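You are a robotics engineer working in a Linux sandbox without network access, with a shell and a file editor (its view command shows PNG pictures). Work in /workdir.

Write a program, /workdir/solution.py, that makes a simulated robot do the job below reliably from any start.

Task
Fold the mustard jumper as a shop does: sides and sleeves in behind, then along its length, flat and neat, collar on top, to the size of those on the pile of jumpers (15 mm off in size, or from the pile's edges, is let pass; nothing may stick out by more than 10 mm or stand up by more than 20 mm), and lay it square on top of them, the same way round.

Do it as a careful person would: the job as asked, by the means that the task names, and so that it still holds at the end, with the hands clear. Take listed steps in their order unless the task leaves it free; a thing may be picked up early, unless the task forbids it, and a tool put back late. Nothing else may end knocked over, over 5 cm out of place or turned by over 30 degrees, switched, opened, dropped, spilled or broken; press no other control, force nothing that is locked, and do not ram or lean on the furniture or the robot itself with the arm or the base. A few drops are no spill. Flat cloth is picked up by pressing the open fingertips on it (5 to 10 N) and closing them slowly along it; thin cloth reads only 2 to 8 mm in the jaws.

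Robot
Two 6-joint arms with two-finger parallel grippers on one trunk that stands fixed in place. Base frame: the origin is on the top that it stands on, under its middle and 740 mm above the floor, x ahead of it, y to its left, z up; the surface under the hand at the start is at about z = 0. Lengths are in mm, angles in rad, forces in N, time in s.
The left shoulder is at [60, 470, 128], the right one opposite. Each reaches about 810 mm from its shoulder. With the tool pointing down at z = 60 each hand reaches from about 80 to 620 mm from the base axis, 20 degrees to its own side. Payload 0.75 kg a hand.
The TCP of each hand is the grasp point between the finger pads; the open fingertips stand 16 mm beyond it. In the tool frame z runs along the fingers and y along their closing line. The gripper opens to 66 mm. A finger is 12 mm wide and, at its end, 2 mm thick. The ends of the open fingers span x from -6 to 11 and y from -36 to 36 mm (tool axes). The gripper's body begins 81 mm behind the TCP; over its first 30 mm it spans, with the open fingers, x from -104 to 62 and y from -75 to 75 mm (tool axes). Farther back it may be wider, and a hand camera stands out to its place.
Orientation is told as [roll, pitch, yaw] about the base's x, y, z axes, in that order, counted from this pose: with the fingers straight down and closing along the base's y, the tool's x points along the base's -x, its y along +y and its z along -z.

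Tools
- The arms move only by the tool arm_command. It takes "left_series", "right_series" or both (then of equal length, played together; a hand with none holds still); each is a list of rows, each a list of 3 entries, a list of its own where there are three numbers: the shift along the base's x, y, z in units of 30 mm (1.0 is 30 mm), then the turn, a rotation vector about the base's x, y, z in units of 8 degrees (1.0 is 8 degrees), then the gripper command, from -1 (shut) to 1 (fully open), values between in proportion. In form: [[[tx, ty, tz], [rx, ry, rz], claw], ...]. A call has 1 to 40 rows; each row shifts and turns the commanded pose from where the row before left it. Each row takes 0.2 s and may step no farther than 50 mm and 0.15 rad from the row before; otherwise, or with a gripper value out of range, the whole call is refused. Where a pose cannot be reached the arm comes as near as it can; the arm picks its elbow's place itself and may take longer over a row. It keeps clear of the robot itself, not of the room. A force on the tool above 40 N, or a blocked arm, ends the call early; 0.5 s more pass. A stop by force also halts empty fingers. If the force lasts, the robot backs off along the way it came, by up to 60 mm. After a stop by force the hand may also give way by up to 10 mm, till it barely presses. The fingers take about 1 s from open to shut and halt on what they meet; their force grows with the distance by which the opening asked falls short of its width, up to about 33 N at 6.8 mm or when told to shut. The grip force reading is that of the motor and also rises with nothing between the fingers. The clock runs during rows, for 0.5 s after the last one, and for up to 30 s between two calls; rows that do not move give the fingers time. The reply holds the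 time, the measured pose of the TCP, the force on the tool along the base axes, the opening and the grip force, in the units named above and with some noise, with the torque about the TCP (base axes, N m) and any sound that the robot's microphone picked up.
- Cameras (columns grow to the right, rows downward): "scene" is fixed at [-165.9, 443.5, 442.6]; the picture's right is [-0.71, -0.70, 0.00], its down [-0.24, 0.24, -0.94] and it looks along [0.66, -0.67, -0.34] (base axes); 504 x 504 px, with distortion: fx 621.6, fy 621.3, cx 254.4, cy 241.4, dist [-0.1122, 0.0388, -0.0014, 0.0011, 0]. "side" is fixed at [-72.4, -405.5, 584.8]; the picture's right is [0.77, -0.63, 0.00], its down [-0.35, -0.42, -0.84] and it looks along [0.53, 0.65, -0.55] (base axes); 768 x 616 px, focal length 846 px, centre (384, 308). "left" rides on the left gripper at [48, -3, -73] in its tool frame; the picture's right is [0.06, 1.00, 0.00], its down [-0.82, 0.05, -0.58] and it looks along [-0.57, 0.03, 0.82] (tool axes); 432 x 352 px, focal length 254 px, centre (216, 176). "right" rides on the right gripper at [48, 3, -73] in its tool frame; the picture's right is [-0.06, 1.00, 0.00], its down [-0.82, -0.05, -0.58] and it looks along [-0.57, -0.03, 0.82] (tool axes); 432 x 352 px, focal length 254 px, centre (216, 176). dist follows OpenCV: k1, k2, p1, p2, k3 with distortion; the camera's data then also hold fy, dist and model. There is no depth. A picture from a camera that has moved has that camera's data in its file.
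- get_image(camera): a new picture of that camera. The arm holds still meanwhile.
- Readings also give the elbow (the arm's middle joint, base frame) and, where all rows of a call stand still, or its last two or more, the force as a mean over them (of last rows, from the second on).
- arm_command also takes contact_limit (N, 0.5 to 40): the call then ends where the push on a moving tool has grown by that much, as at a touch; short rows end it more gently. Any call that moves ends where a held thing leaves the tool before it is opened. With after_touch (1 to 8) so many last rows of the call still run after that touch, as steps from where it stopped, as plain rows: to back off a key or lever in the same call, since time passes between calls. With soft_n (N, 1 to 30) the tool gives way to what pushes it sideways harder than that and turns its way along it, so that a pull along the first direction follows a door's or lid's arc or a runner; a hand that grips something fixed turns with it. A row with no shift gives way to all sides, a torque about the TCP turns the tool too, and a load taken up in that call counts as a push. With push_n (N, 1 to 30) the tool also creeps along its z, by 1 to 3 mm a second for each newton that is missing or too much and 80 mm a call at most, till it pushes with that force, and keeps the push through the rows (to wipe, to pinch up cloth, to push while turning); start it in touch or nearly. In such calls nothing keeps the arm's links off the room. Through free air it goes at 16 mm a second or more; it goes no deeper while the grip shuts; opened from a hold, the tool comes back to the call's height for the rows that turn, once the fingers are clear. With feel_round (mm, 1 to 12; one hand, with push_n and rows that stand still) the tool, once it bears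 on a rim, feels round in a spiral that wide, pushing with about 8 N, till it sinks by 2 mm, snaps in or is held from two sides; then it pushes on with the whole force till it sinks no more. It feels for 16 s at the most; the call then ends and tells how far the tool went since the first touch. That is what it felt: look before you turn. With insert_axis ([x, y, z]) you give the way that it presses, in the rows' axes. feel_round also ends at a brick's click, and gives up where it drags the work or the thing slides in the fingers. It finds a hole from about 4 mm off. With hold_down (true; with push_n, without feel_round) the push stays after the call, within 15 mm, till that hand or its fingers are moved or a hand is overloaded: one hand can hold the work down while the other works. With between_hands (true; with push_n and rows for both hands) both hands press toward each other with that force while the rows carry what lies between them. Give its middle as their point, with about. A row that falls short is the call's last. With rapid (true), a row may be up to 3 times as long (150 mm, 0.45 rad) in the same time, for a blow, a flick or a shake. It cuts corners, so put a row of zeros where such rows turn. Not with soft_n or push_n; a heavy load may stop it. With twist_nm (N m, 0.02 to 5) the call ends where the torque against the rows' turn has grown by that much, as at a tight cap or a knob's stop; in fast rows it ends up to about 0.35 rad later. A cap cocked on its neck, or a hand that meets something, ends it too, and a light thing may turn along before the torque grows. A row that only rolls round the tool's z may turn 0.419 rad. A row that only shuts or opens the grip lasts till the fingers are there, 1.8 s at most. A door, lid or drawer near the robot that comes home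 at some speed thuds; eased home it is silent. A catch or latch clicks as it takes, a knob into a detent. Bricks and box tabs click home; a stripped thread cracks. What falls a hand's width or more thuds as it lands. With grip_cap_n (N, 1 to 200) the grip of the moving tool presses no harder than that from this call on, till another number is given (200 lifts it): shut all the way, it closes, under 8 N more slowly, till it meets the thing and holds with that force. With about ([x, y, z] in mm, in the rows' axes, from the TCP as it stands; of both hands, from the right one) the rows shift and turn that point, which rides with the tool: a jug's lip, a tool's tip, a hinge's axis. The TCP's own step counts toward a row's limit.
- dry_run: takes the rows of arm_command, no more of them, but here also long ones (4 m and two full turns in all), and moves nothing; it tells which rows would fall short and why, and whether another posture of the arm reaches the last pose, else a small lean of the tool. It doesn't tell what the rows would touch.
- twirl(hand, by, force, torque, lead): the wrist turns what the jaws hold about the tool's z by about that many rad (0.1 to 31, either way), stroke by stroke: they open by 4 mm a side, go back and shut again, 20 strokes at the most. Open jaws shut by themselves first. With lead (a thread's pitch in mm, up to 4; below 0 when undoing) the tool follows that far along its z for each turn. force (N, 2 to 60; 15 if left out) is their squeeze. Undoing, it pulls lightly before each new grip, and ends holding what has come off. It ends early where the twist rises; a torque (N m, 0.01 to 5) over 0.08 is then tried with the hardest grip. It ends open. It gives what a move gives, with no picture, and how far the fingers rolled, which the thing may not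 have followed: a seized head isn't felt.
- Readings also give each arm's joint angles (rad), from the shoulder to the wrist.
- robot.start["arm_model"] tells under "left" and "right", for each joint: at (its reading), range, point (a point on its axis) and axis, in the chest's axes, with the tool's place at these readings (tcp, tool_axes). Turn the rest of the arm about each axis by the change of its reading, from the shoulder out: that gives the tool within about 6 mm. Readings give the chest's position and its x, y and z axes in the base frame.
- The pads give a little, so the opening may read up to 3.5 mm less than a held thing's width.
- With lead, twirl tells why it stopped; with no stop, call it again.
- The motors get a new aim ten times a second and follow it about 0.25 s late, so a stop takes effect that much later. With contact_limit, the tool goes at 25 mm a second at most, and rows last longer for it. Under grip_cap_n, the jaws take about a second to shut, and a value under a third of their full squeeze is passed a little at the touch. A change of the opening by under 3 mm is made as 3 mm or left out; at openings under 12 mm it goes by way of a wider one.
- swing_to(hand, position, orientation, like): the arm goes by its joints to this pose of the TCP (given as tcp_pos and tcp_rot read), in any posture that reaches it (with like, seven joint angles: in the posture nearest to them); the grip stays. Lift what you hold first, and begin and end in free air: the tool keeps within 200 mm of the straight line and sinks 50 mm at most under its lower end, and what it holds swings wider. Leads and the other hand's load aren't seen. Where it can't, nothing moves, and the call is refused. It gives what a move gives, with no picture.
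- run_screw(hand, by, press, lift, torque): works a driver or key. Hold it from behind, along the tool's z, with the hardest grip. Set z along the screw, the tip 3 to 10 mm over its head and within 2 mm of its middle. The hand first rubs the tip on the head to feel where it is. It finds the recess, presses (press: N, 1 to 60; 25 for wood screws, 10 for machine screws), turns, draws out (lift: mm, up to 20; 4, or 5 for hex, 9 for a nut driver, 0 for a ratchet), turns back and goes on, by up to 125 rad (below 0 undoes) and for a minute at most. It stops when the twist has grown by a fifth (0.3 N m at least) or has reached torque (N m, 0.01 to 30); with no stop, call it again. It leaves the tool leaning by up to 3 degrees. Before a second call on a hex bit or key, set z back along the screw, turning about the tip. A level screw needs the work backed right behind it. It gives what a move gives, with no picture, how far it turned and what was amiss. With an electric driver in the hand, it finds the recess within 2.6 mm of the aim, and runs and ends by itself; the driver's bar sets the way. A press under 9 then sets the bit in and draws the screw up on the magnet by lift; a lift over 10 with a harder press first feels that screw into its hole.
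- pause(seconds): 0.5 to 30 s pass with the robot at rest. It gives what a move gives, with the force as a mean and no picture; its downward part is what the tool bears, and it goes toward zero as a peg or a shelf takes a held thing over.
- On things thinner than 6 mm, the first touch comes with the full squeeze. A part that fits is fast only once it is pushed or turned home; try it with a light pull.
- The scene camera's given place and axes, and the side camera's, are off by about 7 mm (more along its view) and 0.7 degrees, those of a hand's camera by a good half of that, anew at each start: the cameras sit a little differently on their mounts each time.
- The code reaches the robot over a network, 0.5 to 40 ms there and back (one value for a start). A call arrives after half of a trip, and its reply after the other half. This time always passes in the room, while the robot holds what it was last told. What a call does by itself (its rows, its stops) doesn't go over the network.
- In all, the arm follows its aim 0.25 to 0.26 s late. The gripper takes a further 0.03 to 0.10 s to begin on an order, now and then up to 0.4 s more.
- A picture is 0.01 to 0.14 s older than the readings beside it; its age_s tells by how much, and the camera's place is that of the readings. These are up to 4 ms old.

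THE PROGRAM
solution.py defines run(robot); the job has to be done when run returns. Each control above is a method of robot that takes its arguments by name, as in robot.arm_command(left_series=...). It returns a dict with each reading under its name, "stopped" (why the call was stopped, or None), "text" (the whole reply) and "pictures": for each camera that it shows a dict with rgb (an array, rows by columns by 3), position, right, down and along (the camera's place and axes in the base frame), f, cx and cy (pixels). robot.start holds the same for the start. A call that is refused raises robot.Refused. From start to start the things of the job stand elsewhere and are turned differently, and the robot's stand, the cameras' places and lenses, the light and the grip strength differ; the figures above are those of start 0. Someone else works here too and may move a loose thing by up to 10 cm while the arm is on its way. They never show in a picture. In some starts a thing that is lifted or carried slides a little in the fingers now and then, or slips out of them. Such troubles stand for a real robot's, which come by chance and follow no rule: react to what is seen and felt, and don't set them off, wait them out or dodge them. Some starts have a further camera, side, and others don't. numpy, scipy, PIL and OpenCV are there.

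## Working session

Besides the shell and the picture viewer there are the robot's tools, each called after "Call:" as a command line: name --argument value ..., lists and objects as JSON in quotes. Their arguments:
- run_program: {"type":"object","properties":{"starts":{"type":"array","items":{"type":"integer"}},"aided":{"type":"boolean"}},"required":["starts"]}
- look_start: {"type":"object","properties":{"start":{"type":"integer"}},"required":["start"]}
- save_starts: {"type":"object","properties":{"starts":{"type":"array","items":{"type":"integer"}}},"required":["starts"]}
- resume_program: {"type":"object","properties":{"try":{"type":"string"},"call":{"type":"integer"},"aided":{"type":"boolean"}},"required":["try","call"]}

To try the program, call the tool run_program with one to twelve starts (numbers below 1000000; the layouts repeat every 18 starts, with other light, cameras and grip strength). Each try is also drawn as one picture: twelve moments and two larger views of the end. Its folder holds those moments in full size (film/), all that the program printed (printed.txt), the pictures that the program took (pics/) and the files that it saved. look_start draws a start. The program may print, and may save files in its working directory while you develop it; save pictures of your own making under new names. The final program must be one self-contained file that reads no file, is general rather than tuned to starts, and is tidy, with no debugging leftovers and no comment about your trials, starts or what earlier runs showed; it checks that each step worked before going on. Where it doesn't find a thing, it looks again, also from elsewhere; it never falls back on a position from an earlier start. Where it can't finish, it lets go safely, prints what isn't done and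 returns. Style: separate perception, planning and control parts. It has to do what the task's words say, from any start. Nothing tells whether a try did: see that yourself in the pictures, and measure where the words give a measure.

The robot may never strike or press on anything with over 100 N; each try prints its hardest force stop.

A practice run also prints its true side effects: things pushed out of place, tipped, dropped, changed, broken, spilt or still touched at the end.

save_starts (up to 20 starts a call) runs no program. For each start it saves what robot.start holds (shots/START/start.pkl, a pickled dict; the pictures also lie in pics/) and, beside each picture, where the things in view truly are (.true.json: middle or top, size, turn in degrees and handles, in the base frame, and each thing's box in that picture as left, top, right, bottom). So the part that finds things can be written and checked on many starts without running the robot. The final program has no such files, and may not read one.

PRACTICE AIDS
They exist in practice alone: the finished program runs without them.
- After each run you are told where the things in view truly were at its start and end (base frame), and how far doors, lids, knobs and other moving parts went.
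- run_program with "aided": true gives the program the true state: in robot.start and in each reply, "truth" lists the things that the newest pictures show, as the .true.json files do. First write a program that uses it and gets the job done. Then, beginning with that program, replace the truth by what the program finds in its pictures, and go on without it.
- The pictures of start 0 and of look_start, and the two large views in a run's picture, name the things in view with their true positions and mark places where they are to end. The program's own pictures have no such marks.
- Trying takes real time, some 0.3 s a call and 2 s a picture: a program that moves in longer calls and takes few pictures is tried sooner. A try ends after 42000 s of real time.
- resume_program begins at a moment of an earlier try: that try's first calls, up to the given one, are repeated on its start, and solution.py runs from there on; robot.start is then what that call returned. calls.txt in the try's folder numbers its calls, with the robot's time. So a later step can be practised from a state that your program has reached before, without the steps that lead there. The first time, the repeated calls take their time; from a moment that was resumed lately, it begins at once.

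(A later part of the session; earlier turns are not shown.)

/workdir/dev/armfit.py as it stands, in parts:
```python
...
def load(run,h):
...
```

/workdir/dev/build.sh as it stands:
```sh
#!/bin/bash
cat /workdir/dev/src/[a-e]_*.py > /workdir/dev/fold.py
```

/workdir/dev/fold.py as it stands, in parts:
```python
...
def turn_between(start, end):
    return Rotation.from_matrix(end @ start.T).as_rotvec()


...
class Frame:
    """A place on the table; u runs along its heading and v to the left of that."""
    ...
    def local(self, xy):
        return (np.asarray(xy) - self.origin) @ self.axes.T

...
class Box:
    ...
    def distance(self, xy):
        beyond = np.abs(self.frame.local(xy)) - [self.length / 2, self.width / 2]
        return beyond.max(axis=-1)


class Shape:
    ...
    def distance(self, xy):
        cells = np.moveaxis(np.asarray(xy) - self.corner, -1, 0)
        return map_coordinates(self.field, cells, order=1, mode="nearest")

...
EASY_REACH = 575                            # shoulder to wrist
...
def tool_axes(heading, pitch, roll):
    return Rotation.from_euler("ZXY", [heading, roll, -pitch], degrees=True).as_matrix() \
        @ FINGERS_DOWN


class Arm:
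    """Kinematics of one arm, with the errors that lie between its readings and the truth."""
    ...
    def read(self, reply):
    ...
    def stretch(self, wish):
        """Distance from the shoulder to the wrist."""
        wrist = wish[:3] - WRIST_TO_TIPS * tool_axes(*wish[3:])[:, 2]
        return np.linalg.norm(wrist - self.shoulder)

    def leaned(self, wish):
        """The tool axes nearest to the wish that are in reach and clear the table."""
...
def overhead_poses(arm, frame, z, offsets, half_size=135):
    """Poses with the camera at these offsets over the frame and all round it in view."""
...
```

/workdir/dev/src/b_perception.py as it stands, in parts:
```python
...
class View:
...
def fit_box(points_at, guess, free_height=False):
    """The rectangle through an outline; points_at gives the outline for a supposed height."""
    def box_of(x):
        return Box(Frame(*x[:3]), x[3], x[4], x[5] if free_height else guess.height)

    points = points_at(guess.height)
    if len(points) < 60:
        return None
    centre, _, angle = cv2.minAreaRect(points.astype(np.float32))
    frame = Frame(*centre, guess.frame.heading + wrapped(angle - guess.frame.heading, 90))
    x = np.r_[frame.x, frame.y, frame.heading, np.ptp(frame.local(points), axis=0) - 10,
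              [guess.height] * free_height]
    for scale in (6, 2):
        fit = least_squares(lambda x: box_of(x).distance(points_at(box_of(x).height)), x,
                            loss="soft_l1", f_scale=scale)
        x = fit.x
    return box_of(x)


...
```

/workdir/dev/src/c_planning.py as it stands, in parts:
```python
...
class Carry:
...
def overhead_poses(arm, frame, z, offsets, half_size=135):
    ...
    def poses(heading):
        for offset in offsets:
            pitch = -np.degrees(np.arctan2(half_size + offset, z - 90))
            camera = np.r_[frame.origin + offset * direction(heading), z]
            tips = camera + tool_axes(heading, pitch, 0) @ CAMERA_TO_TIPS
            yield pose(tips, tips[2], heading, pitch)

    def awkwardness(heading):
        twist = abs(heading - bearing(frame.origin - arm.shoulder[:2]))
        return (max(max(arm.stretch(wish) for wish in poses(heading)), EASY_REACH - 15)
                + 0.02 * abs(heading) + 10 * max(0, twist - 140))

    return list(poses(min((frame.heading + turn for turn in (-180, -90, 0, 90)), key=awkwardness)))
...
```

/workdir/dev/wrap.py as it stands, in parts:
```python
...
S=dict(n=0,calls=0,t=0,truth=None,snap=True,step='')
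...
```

```bash
cd /workdir/dev; tail -n 22 /tmp/mock/start6/log.txt | grep -v slid; tail -n 12 /tmp/mock/start9/log.txt | grep -v slid; cd /tmp; python3 - <<'E'
import sys,pickle; sys.path.insert(0,'/workdir/dev')
import fold as F,numpy as np
a=F.Arm(pickle.load(open('/workdir/shots/9/start.pkl','rb')),'left')
for f in [(299,556,7),(336,478,21),(456,601,-24),(335,165,-10),(425,427,10)]:
    for z,o in((379,(0,)),(379,(-100,25)),(407,(0,))):
        print(f,z,[(w.round().tolist(),round(a.stretch(w)),round(np.degrees(np.linalg.norm(F.turn_between(a.leaned(w),F.tool_axes(*w[3:])))))) for w in F.overhead_poses(a,F.Frame(*f),z,o)])
E
```

```text
  shoved [321.0, 60.0, 6.0, -97.0, -32.0, 0.0] [372.0, 378.0, 6.0, -69.0, -32.0, 0.0]
  top (304,464,21.2) 253x170 h94 
  press |l [181, 416, 0] e[0, 0, 4] F5 g66.0
  shoved [208.0, 427.0, 6.0, 21.0, 32.0, 0.0] [238.0, 441.0, 6.0, 21.0, 32.0, 0.0]
  top (121,393,21.2) 647x170 h94 
  top None 
  SETBACK the top of the pile is not in view
  top (153,406,21.2) 577x170 h94 
  top (1002,727,20.6) 1621x170 h94 
  top None 
  SETBACK the top of the pile is not in view
  top (306,465,21.2) 249x170 h94 
  press |l [183, 417, 0] e[0, 0, 4] F5 g66.0
  shoved [209.0, 427.0, 6.0, 21.0, 32.0, 0.0] [238.0, 441.0, 6.0, 21.0, 32.0, 0.0]
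  top (342,479,21.2) 173x170 h94 
== clear call 266 t 320 real 20
END [] t 324 real 20 
  shoved [347.0, 58.0, 6.0, -84.0, -32.0, 0.0] [310.0, 453.0, 6.0, -83.0, -32.0, 0.0]
  top (145,535,7.2) 494x173 h94 
  top (244,548,6.2) 90x172 h94 
  top (295,554,6.8) 193x172 h94 
  SETBACK the top of the pile is not in view
  top (165,537,7.2) 454x173 h94 
  top (254,549,6.2) 110x172 h94 
  top (295,554,6.8) 193x172 h94 
  SETBACK the top of the pile is not in view
  top (284,553,7.2) 213x173 h94 
== clear call 220 t 257 real 18
END [] t 260 real 18 
(299, 556, 7) 379 [([303.0, 556.0, 279.0, 7.0, -25.0, 0.0], 491, 8)]
(299, 556, 7) 379 [([234.0, 548.0, 285.0, 7.0, -7.0, 0.0], 430, 0), ([321.0, 559.0, 279.0, 7.0, -29.0, 0.0], 509, 12)]
(299, 556, 7) 407 [([306.0, 557.0, 307.0, 7.0, -23.0, 0.0], 511, 12)]
(336, 478, 21) 379 [([339.0, 479.0, 279.0, 21.0, -25.0, 0.0], 505, 8)]
(336, 478, 21) 379 [([275.0, 455.0, 285.0, 21.0, -7.0, 0.0], 442, 0), ([356.0, 486.0, 279.0, 21.0, -29.0, 0.0], 523, 12)]
(336, 478, 21) 407 [([343.0, 481.0, 307.0, 21.0, -23.0, 0.0], 525, 12)]
(456, 601, -24) 379 [([455.0, 598.0, 279.0, -114.0, -25.0, 0.0], 500, 0)]
(456, 601, -24) 379 [([483.0, 661.0, 285.0, -114.0, -7.0, 0.0], 580, 2), ([447.0, 581.0, 279.0, -114.0, -29.0, 0.0], 485, 0)]
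(456, 601, -24) 407 [([453.0, 595.0, 307.0, -114.0, -23.0, 0.0], 523, 0)]
(335, 165, -10) 379 [([336.0, 169.0, 279.0, 80.0, -25.0, 0.0], 500, 0)]
(335, 165, -10) 379 [([324.0, 100.0, 285.0, 80.0, -7.0, 0.0], 573, 0), ([339.0, 186.0, 279.0, 80.0, -29.0, 0.0], 486, 0)]
(335, 165, -10) 407 [([336.0, 172.0, 307.0, 80.0, -23.0, 0.0], 523, 0)]
(425, 427, 10) 379 [([426.0, 423.0, 279.0, -80.0, -25.0, 0.0], 534, 0)]
(425, 427, 10) 379 [([414.0, 492.0, 285.0, -80.0, -7.0, 0.0], 516, 0), ([429.0, 406.0, 279.0, -80.0, -29.0, 0.0], 542, 0)]
(425, 427, 10) 407 [([426.0, 420.0, 307.0, -80.0, -23.0, 0.0], 553, 1)]
```

```bash
cd /workdir/dev
python3 - <<'E'
s=open('src/c_planning.py').read()
s=s.replace('''        return (max(max(arm.stretch(wish) for wish in poses(heading)), EASY_REACH - 15)
                + 0.02 * abs(heading) + 10 * max(0, twist - 140))
''','''        lean = max(np.linalg.norm(turn_between(arm.leaned(wish), tool_axes(*wish[3:])))
                   for wish in poses(heading))
        return np.degrees(lean) + 0.01 * abs(heading) + max(0, twist - 140)
''')
open('src/c_planning.py','w').write(s)
s=open('src/b_perception.py').read()
s=s.replace('''    x = np.r_[frame.x, frame.y, frame.heading, np.ptp(frame.local(points), axis=0) - 10,
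              [guess.height] * free_height]
    for scale in (6, 2):
        fit = least_squares(lambda x: box_of(x).distance(points_at(box_of(x).height)), x,
                            loss="soft_l1", f_scale=scale)
        x = fit.x
''','''    x = start = np.r_[frame.x, frame.y, frame.heading, np.ptp(frame.local(points), axis=0) - 10,
                      [guess.height] * free_height]

    def misses(x):
        box = box_of(x)
        return np.r_[box.distance(points_at(box.height)), 0.2 * (x - start)]

    for scale in (6, 2):
        x = least_squares(misses, x, loss="soft_l1", f_scale=scale).x
''')
open('src/b_perception.py','w').write(s)
E
./build.sh; export OMP_NUM_THREADS=1; (python3 mock.py 6 8 > /tmp/m1 &  python3 mock.py 9 10 > /tmp/m2; wait); cat /tmp/m1 /tmp/m2 | cut -c1-220
cat > /workdir/solution.py <<'E'
import sys; sys.path.insert(0,'/workdir/dev')
import wrap
def run(robot):
    wrap.S['snaplaid']=('lay',)
    wrap.run(robot)
E
```

```text
6 [184.0, -50.0] (336,478,21.0) -> (337,477,21.1) END [] t 270 real 19 calls 231 drags 4 reseen 0
8 [123.0, -82.0] (333,529,-9.0) -> (333,529,-9.6) END [] t 288 real 20 calls 231 drags 4 reseen 0
     return pile 5 left [342.  65.  16.]
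9 [134.0, 0.0] (299,556,7.0) -> (298,558,6.5) END [] t 246 real 16 calls 207 drags 2 reseen 0
     return pile 4 left [343.  62.  16.]
10 [194.0, -36.0] (329,533,-16.0) -> (329,532,-15.6) END [] t 279 real 20 calls 231 drags 4 reseen 0
     return pile 4 left [340.  63.  16.]
```

Call:
run_program --starts '[19,23,25,27,30,32,34,26]' --aided true

```text
start 19: the program ran to its end; ended at 432 s after 368 calls; force stops 0; side effects: none; picture: runs/021_start19/film.png
truly, at the start (base frame, mm): mustard jumper middle [367.0, 0.0, 2.0], its own corners (two of the hem, then the upper outer ends) [[468.0, 353.0, 6.0], [468.0, -353.0, 6.0], [225.0, -164.0, 1.0], [225.0, 164.0, 1.0]], the middle of its top edge [184.0, 0.0, 2.0], 100% lying open
truly, at the end (base frame, mm): mustard jumper middle [377.0, 515.0, 78.0], its own corners (two of the hem, then the upper outer ends) [[355.0, 383.0, 8.0], [309.0, 501.0, 81.0], [348.0, 628.0, 32.0], [371.0, 415.0, 47.0]], the middle of its top edge [302.0, 504.0, 86.0], 29% lying open; folded blue jumper middle [390.0, 538.0, 64.0], turned 111.0 degrees; folded red jumper middle [387.0, 525.0, 38.0], turned 112.0 degrees; folded green jumper middle [391.0, 520.0, 13.0], turned 106.0 degrees

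start 23: the program ran to its end; ended at 349 s after 284 calls; force stops 0; side effects: none; picture: runs/021_start23/film.png
truly, at the start (base frame, mm): mustard jumper middle [417.0, -144.0, 2.0], its own corners (two of the hem, then the upper outer ends) [[506.0, 213.0, 6.0], [530.0, -493.0, 6.0], [281.0, -313.0, 1.0], [270.0, 15.0, 1.0]], the middle of its top edge [234.0, -150.0, 2.0], 100% lying open; folded blue jumper middle [425.0, 427.0, 64.0], turned 100.0 degrees; folded red jumper middle [422.0, 413.0, 38.0], turned 101.0 degrees; folded green jumper middle [429.0, 411.0, 13.0], turned 98.0 degrees
truly, at the end (base frame, mm): mustard jumper middle [427.0, 412.0, 93.0], its own corners (two of the hem, then the upper outer ends) [[414.0, 480.0, 105.0], [442.0, 348.0, 103.0], [360.0, 442.0, 83.0], [366.0, 376.0, 83.0]], the middle of its top edge [330.0, 402.0, 70.0], 23% lying open; folded blue jumper middle [426.0, 414.0, 64.0], turned 97.0 degrees; folded red jumper middle [422.0, 403.0, 38.0], turned 98.0 degrees; folded green jumper middle [409.0, 401.0, 13.0], turned 97.0 degrees

start 25: the program ran to its end; ended at 493 s after 393 calls; force stops 0; side effects: none; picture: runs/021_start25/film.png
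truly, at the start (base frame, mm): mustard jumper middle [406.0, -65.0, 2.0], its own corners (two of the hem, then the upper outer ends) [[511.0, 287.0, 6.0], [503.0, -419.0, 6.0], [263.0, -228.0, 1.0], [266.0, 101.0, 1.0]], the middle of its top edge [223.0, -63.0, 2.0], 100% lying open
truly, at the end (base frame, mm): mustard jumper middle [420.0, 543.0, 80.0], its own corners (two of the hem, then the upper outer ends) [[306.0, 508.0, 2.0], [343.0, 504.0, 3.0], [379.0, 578.0, 81.0], [388.0, 493.0, 87.0]], the middle of its top edge [347.0, 518.0, 73.0], 28% lying open; folded blue jumper middle [448.0, 552.0, 64.0], turned 105.0 degrees; folded red jumper middle [445.0, 538.0, 38.0], turned 105.0 degrees; folded green jumper middle [441.0, 534.0, 13.0], turned 106.0 degrees

start 27: the program ran to its end; ended at 410 s after 354 calls; force stops 0; side effects: none; picture: runs/021_start27/film.png
truly, at the start (base frame, mm): mustard jumper middle [317.0, 0.0, 2.0], its own corners (two of the hem, then the upper outer ends) [[418.0, 353.0, 6.0], [418.0, -353.0, 6.0], [175.0, -164.0, 1.0], [175.0, 164.0, 1.0]], the middle of its top edge [134.0, 0.0, 2.0], 100% lying open
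truly, at the end (base frame, mm): mustard jumper middle [328.0, 546.0, 92.0], its own corners (two of the hem, then the upper outer ends) [[323.0, 620.0, 102.0], [282.0, 548.0, 86.0], [265.0, 584.0, 83.0], [303.0, 484.0, 85.0]], the middle of its top edge [229.0, 531.0, 78.0], 23% lying open; folded blue jumper middle [309.0, 542.0, 64.0], turned 96.0 degrees; folded red jumper middle [306.0, 534.0, 38.0], turned 97.0 degrees; folded green jumper middle [311.0, 539.0, 13.0], turned 92.0 degrees

start 30: the program ran to its end; ended at 353 s after 283 calls; force stops 0; side effects: none; picture: runs/021_start30/film.png
truly, at the start (base frame, mm): mustard jumper middle [267.0, 50.0, 2.0], its own corners (two of the hem, then the upper outer ends) [[368.0, 403.0, 6.0], [368.0, -303.0, 6.0], [125.0, -114.0, 1.0], [125.0, 214.0, 1.0]], the middle of its top edge [84.0, 50.0, 2.0], 100% lying open
truly, at the end (base frame, mm): mustard jumper middle [310.0, 584.0, 93.0], its own corners (two of the hem, then the upper outer ends) [[306.0, 647.0, 108.0], [340.0, 524.0, 96.0], [237.0, 616.0, 89.0], [264.0, 552.0, 82.0]], the middle of its top edge [215.0, 545.0, 74.0], 24% lying open; folded blue jumper middle [302.0, 590.0, 64.0], turned 111.0 degrees; folded red jumper middle [300.0, 579.0, 38.0], turned 112.0 degrees; folded green jumper middle [305.0, 578.0, 13.0], turned 108.0 degrees

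start 32: the program ran to its end; ended at 351 s after 291 calls; force stops 0; side effects: none; picture: runs/021_start32/film.png
truly, at the start (base frame, mm): mustard jumper middle [342.0, -170.0, 2.0], its own corners (two of the hem, then the upper outer ends) [[507.0, 158.0, 6.0], [375.0, -536.0, 6.0], [172.0, -305.0, 1.0], [234.0, 18.0, 1.0]], the middle of its top edge [162.0, -136.0, 2.0], 100% lying open; folded blue jumper middle [394.0, 413.0, 64.0], turned 95.0 degrees; folded red jumper middle [390.0, 405.0, 38.0], turned 96.0 degrees; folded green jumper middle [397.0, 403.0, 13.0], turned 93.0 degrees
truly, at the end (base frame, mm): mustard jumper middle [391.0, 397.0, 88.0], its own corners (two of the hem, then the upper outer ends) [[346.0, 414.0, 93.0], [269.0, 397.0, 4.0], [350.0, 421.0, 82.0], [359.0, 363.0, 85.0]], the middle of its top edge [302.0, 393.0, 75.0], 24% lying open; folded blue jumper middle [398.0, 401.0, 64.0], turned 90.0 degrees; folded red jumper middle [394.0, 402.0, 38.0], turned 91.0 degrees; folded green jumper middle [393.0, 400.0, 13.0], turned 90.0 degrees

start 34: the program ran to its end; ended at 350 s after 285 calls; force stops 0; side effects: none; picture: runs/021_start34/film.png
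truly, at the start (base frame, mm): mustard jumper middle [441.0, 10.0, 2.0], its own corners (two of the hem, then the upper outer ends) [[536.0, 365.0, 6.0], [548.0, -341.0, 6.0], [302.0, -157.0, 1.0], [297.0, 172.0, 1.0]], the middle of its top edge [258.0, 7.0, 2.0], 100% lying open
truly, at the end (base frame, mm): mustard jumper middle [462.0, 580.0, 94.0], its own corners (two of the hem, then the upper outer ends) [[492.0, 638.0, 104.0], [451.0, 539.0, 100.0], [428.0, 664.0, 88.0], [395.0, 544.0, 89.0]], the middle of its top edge [365.0, 608.0, 67.0], 22% lying open; folded blue jumper middle [461.0, 584.0, 64.0], turned 70.0 degrees; folded red jumper middle [458.0, 587.0, 38.0], turned 71.0 degrees; folded green jumper middle [464.0, 584.0, 13.0], turned 67.0 degrees

start 26: the program ran to its end; ended at 436 s after 362 calls; force stops 0; side effects: none; picture: runs/021_start26/film.png
truly, at the start (base frame, mm): mustard jumper middle [305.0, -62.0, 2.0], its own corners (two of the hem, then the upper outer ends) [[368.0, 300.0, 6.0], [443.0, -403.0, 6.0], [182.0, -241.0, 1.0], [147.0, 86.0, 1.0]], the middle of its top edge [123.0, -82.0, 2.0], 100% lying open; folded blue jumper middle [333.0, 529.0, 64.0], turned 81.0 degrees; folded red jumper middle [325.0, 530.0, 38.0], turned 82.0 degrees; folded green jumper middle [331.0, 524.0, 13.0], turned 79.0 degrees
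truly, at the end (base frame, mm): mustard jumper middle [324.0, 510.0, 80.0], its own corners (two of the hem, then the upper outer ends) [[189.0, 474.0, 2.0], [252.0, 507.0, 2.0], [316.0, 594.0, 89.0], [270.0, 436.0, 91.0]], the middle of its top edge [252.0, 524.0, 78.0], 26% lying open; folded blue jumper middle [356.0, 508.0, 64.0], turned 83.0 degrees; folded red jumper middle [348.0, 509.0, 38.0], turned 84.0 degrees; folded green jumper middle [354.0, 507.0, 13.0], turned 80.0 degrees
```

```bash
cd /workdir/dev; A=.8 python3 sheet.py 021 'side1_map@-1,side2_map@-1,length_map@-1,turn_map@-1,lay_end_*,square_left@1' 6 1680; cat ../runs/021_start23/log.txt | grep -v '^   slid' | cut -c1-230
```

```text
== cal call 0 t 0 real 0
  align (230,-139,5.8) miss 10.5  T:M neck[234, -150, 2] c[417, -144, 2] top10 b(425,427,10) r(422,413,11) g(429,411,8)
  cal (228,-151,2.4) [-1.8 -1.2  0.4  5.3  1.4 -1.8  0.1  0.2 -0.2] [ 2.4 -1.4 -6.5] [ 0.7  0.3 -0.2 -1.7  0.8  1.4  0.1  0.  -0.7] [-0.4  4.8 -3.6]  T:M neck[234, -150, 2] c[417, -144, 2] top10 b(425,427,10) r(422,413,11) g(429,4
== pile call 21 t 20 real 42
  top (417,420,8.5) 174x170 h60  T:M neck[234, -150, 2] c[417, -144, 2] top10 b(425,427,10) r(422,413,11) g(429,411,8)
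  top (415,424,9.1) 170x166 h68  T:M neck[234, -150, 2] c[417, -144, 2] top10 b(425,427,10) r(422,413,11) g(429,411,8)
== sleeveL call 27 t 33 real 49
  align (228,-152,2.5) miss 0.8  T:M neck[234, -150, 2] c[417, -144, 2] top10 b(425,427,10) r(422,413,11) g(429,411,8)
  press |l [476, 221, 2] e[4, -1, 11] F12 g30.0
  hold |l [474, 218, 2] e[3, -3, 11] F9 g2.3
  hold |l [348, -201, 12] e[3, 0, 2] F1 g2.0
  align (229,-148,2.1) miss 2.5  T:M neck[237, -144, 2] c[408, -184, 4] top32 b(425,427,10) r(422,413,11) g(429,411,8)
== sleeveR call 49 t 62 real 194
  press |r [501, -504, -2] e[1, -1, 7] F8 g30.0
  hold |r [501, -504, -2] e[1, 0, 7] F8 g2.0
  hold |r [342, -90, 13] e[3, -2, 4] F2 g1.7
  align (229,-146,2.1) miss 3.0  T:M neck[241, -153, 2] c[397, -145, 6] top30 b(425,427,10) r(422,413,11) g(429,411,8)
== side1 call 68 t 86 real 341
  press |l [509, -43, 7] e[4, -6, 22] F10 g66.0 |r [315, -41, 3] e[0, 2, 13] F9 g65.7
  align (146,-39,0.2) miss 3.4  T:M neck[156, -41, 2] c[312, -39, 6] top30 b(425,427,10)
  press |r [208, 130, 2] e[3, 3, 10] F10 g30.4 |l [471, 84, 1] e[1, -1, 13] F8 g29.7
  hold |r [210, 130, 2] e[5, 3, 9] F6 g3.6 |l [471, 82, 1] e[1, -2, 13] F12 g2.3
  hold |r [206, -10, 9] e[1, 1, -5] F5 g3.6 |l [469, 28, 21] e[-1, 1, 7] F1 g2.3
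  align (144,-33,1.8) miss 1.8  T:M neck[154, -37, 2] c[310, -47, 8] top34 b(425,427,10) r(422,413,11)
  frame (144,-33,1.8) 
  across [-171, 76] [-169, 76] [-161, 77] [-153, 79] [-145, 82] [-137, 81] along [-8, 366] [4, 365] [-3, 363]
== side2 call 103 t 126 real 639
  press |l [424, 9, 5] e[2, -3, 20] F10 g66.0 |r [233, 8, 9] e[0, 2, 10] F8 g65.3
  align (141,24,0.5) miss 3.7  T:M neck[151, 23, 2] c[305, 8, 8] top34 b(425,427,10) r(422,413,11) g(429,411,8)
  frame (141,24,0.5) 
  across [-172, 78] [-170, 81] [-162, 75] [-154, 79] [-147, 82] [-133, 81] along [-9, 362] [4, 359] [-3, 357]
  press |l [200, -140, 3] e[0, 0, 11] F9 g30.0 |r [469, -99, -2] e[3, 2, 8] F14 g29.0
  hold |l [202, -139, 3] e[3, 1, 10] F4 g3.6 |r [468, -96, -3] e[2, 4, 8] F13 g2.3
  hold |l [199, -11, 9] e[1, 2, -5] F4 g3.6 |r [467, -39, 12] e[2, -3, -1] F1 g2.0
  frame (135,19,-1.3)  T:M neck[148, 20, 2] c[304, 16, 10] top36 b(425,427,10) r(422,413,11) g(429,411,8)
  across [-79, 81] [-80, 83] [-84, 83] [-85, 82] [-84, 84] [-79, 83] along [-3, 367] [10, 367] [1, 367]
== length call 137 t 164 real 914
  press |l [494, 76, 6] e[1, -1, 13] F7 g31.7 |r [495, -47, 1] e[3, 4, 15] F9 g32.0
  hold |l [494, 75, 6] e[1, -2, 13] F6 g2.6 |r [493, -44, 1] e[1, 7, 15] F9 g4.6
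  hold |l [164, 84, 40] e[1, 0, 12] F2 g2.6 |r [162, -41, 35] e[3, 3, 8] F2 g4.6
  packet (222,21,-182.5) 171x170 h0  T:M neck[146, 25, 2] c[245, 20, 15] top40 b(425,427,10)
  across [-84, 85] [-88, 86] [-84, 86] along [-84, 90] [-86, 90] [-87, 82] [-86, 90] [-86, 89]
== turn call 156 t 187 real 1201
  press |l [259, 64, 14] e[2, -2, 15] F7 g66.0 |r [188, -22, 8] e[1, 3, 14] F11 g65.7
  packet (291,-60,-108.9) 170x167 h0  T:M neck[271, -140, 2] c[302, -46, 13] top39 b(425,427,10) r(422,413,11)
  across [-88, 85] [-83, 82] [-83, 85] along [-84, 90] [-87, 89] [-86, 80] [-85, 88] [-84, 89]
  press |l [328, -14, 16] e[3, -1, 15] F7 g65.7 |r [256, -103, 9] e[1, 3, 12] F7 g65.3
  packet (293,-144,-40.8) 171x168 h0  T:M neck[363, -199, 2] c[288, -135, 13] top36 b(425,427,10) r(422,413,11)
  across [-86, 86] [-85, 83] [-83, 84] along [-83, 92] [-86, 88] [-88, 81] [-86, 89] [-85, 90]
== fetch call 196 t 226 real 1768
  top (415,424,9.3) 170x165 h68  T:M neck[363, -199, 2] c[288, -135, 13] top36 b(425,427,10) r(422,413,11) g(429,411,8)
  press |l [418, 423, 72] e[4, 0, 12] F13 g66.0
  top (342,172,-22.4) 169x165 h68  T:M neck[363, -199, 2] c[288, -135, 13] top36 b(350,176,-22) r(348,179,-21) g(352,172,-24)
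== lay call 218 t 253 real 1801
  top (342,172,-22.5) 169x165 h68  T:M neck[363, -199, 2] c[288, -135, 13] top36 b(350,176,-22) r(348,179,-21) g(352,172,-24)
  packet (293,-144,-41.0) 171x167 h0  T:M neck[363, -199, 2] c[288, -135, 13] top36 b(350,176,-22) r(348,179,-21) g(352,172,-24)
  across [-85, 86] [-85, 82] [-83, 84] along [-82, 92] [-86, 89] [-88, 80] [-86, 88] [-85, 89]
  press |l [284, -50, 9] e[3, -4, 14] F12 g45.5 |r [200, -144, 12] e[2, 2, 11] F10 g45.5
  hold |l [286, -51, 9] e[5, -5, 14] F9 g6.9 |r [199, -145, 11] e[2, 1, 10] F5 g6.6
  hold |l [422, 208, 111] e[1, -2, 5] F-1 g5.3 |r [371, 87, 109] e[0, -1, 3] F1 g5.9
== square call 241 t 285 real 2200
  top (338,170,-21.8) 170x172 h104  T:M neck[259, 212, 70] c[350, 173, 93] top117 b(350,176,-22) r(348,179,-21) g(352,172,-24)
== return call 247 t 295 real 2208
  top (338,171,-22.1) 174x176 h96  T:M neck[259, 212, 70] c[350, 173, 93] top117 b(350,176,-22) r(348,179,-21) g(352,172,-24)
  press |l [286, 50, 2] e[-2, 1, 13] F16 g66.0
  shoved [299.0, 75.0, 6.0, -112.0, -32.0, 0.0] [431.0, 319.0, 6.0, -81.0, -32.0, 0.0]
  top (377,399,8.4) 172x177 h96  T:M neck[289, 393, 70] c[387, 406, 93] top116 b(386,409,9) r(383,396,10) g(388,397,7)
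  top (375,399,9.0) 175x176 h96  T:M neck[289, 393, 70] c[387, 406, 93] top116 b(386,409,9) r(383,396,10) g(388,397,7)
  press |l [249, 374, 17] e[4, -4, 13] F2 g66.0
  shoved [274.0, 383.0, 6.0, 9.0, 32.0, 0.0] [316.0, 402.0, 6.0, 9.0, 32.0, 0.0]
  top (416,404,7.2) 174x177 h96  T:M neck[330, 402, 70] c[427, 412, 93] top116 b(426,414,7) r(422,403,8) g(409,401,7)
== clear call 282 t 343 real 2410
END [] t 348 real 2414  T:M neck[330, 402, 70] c[427, 412, 93] top116 b(426,414,7) r(422,403,8) g(409,401,7)
```

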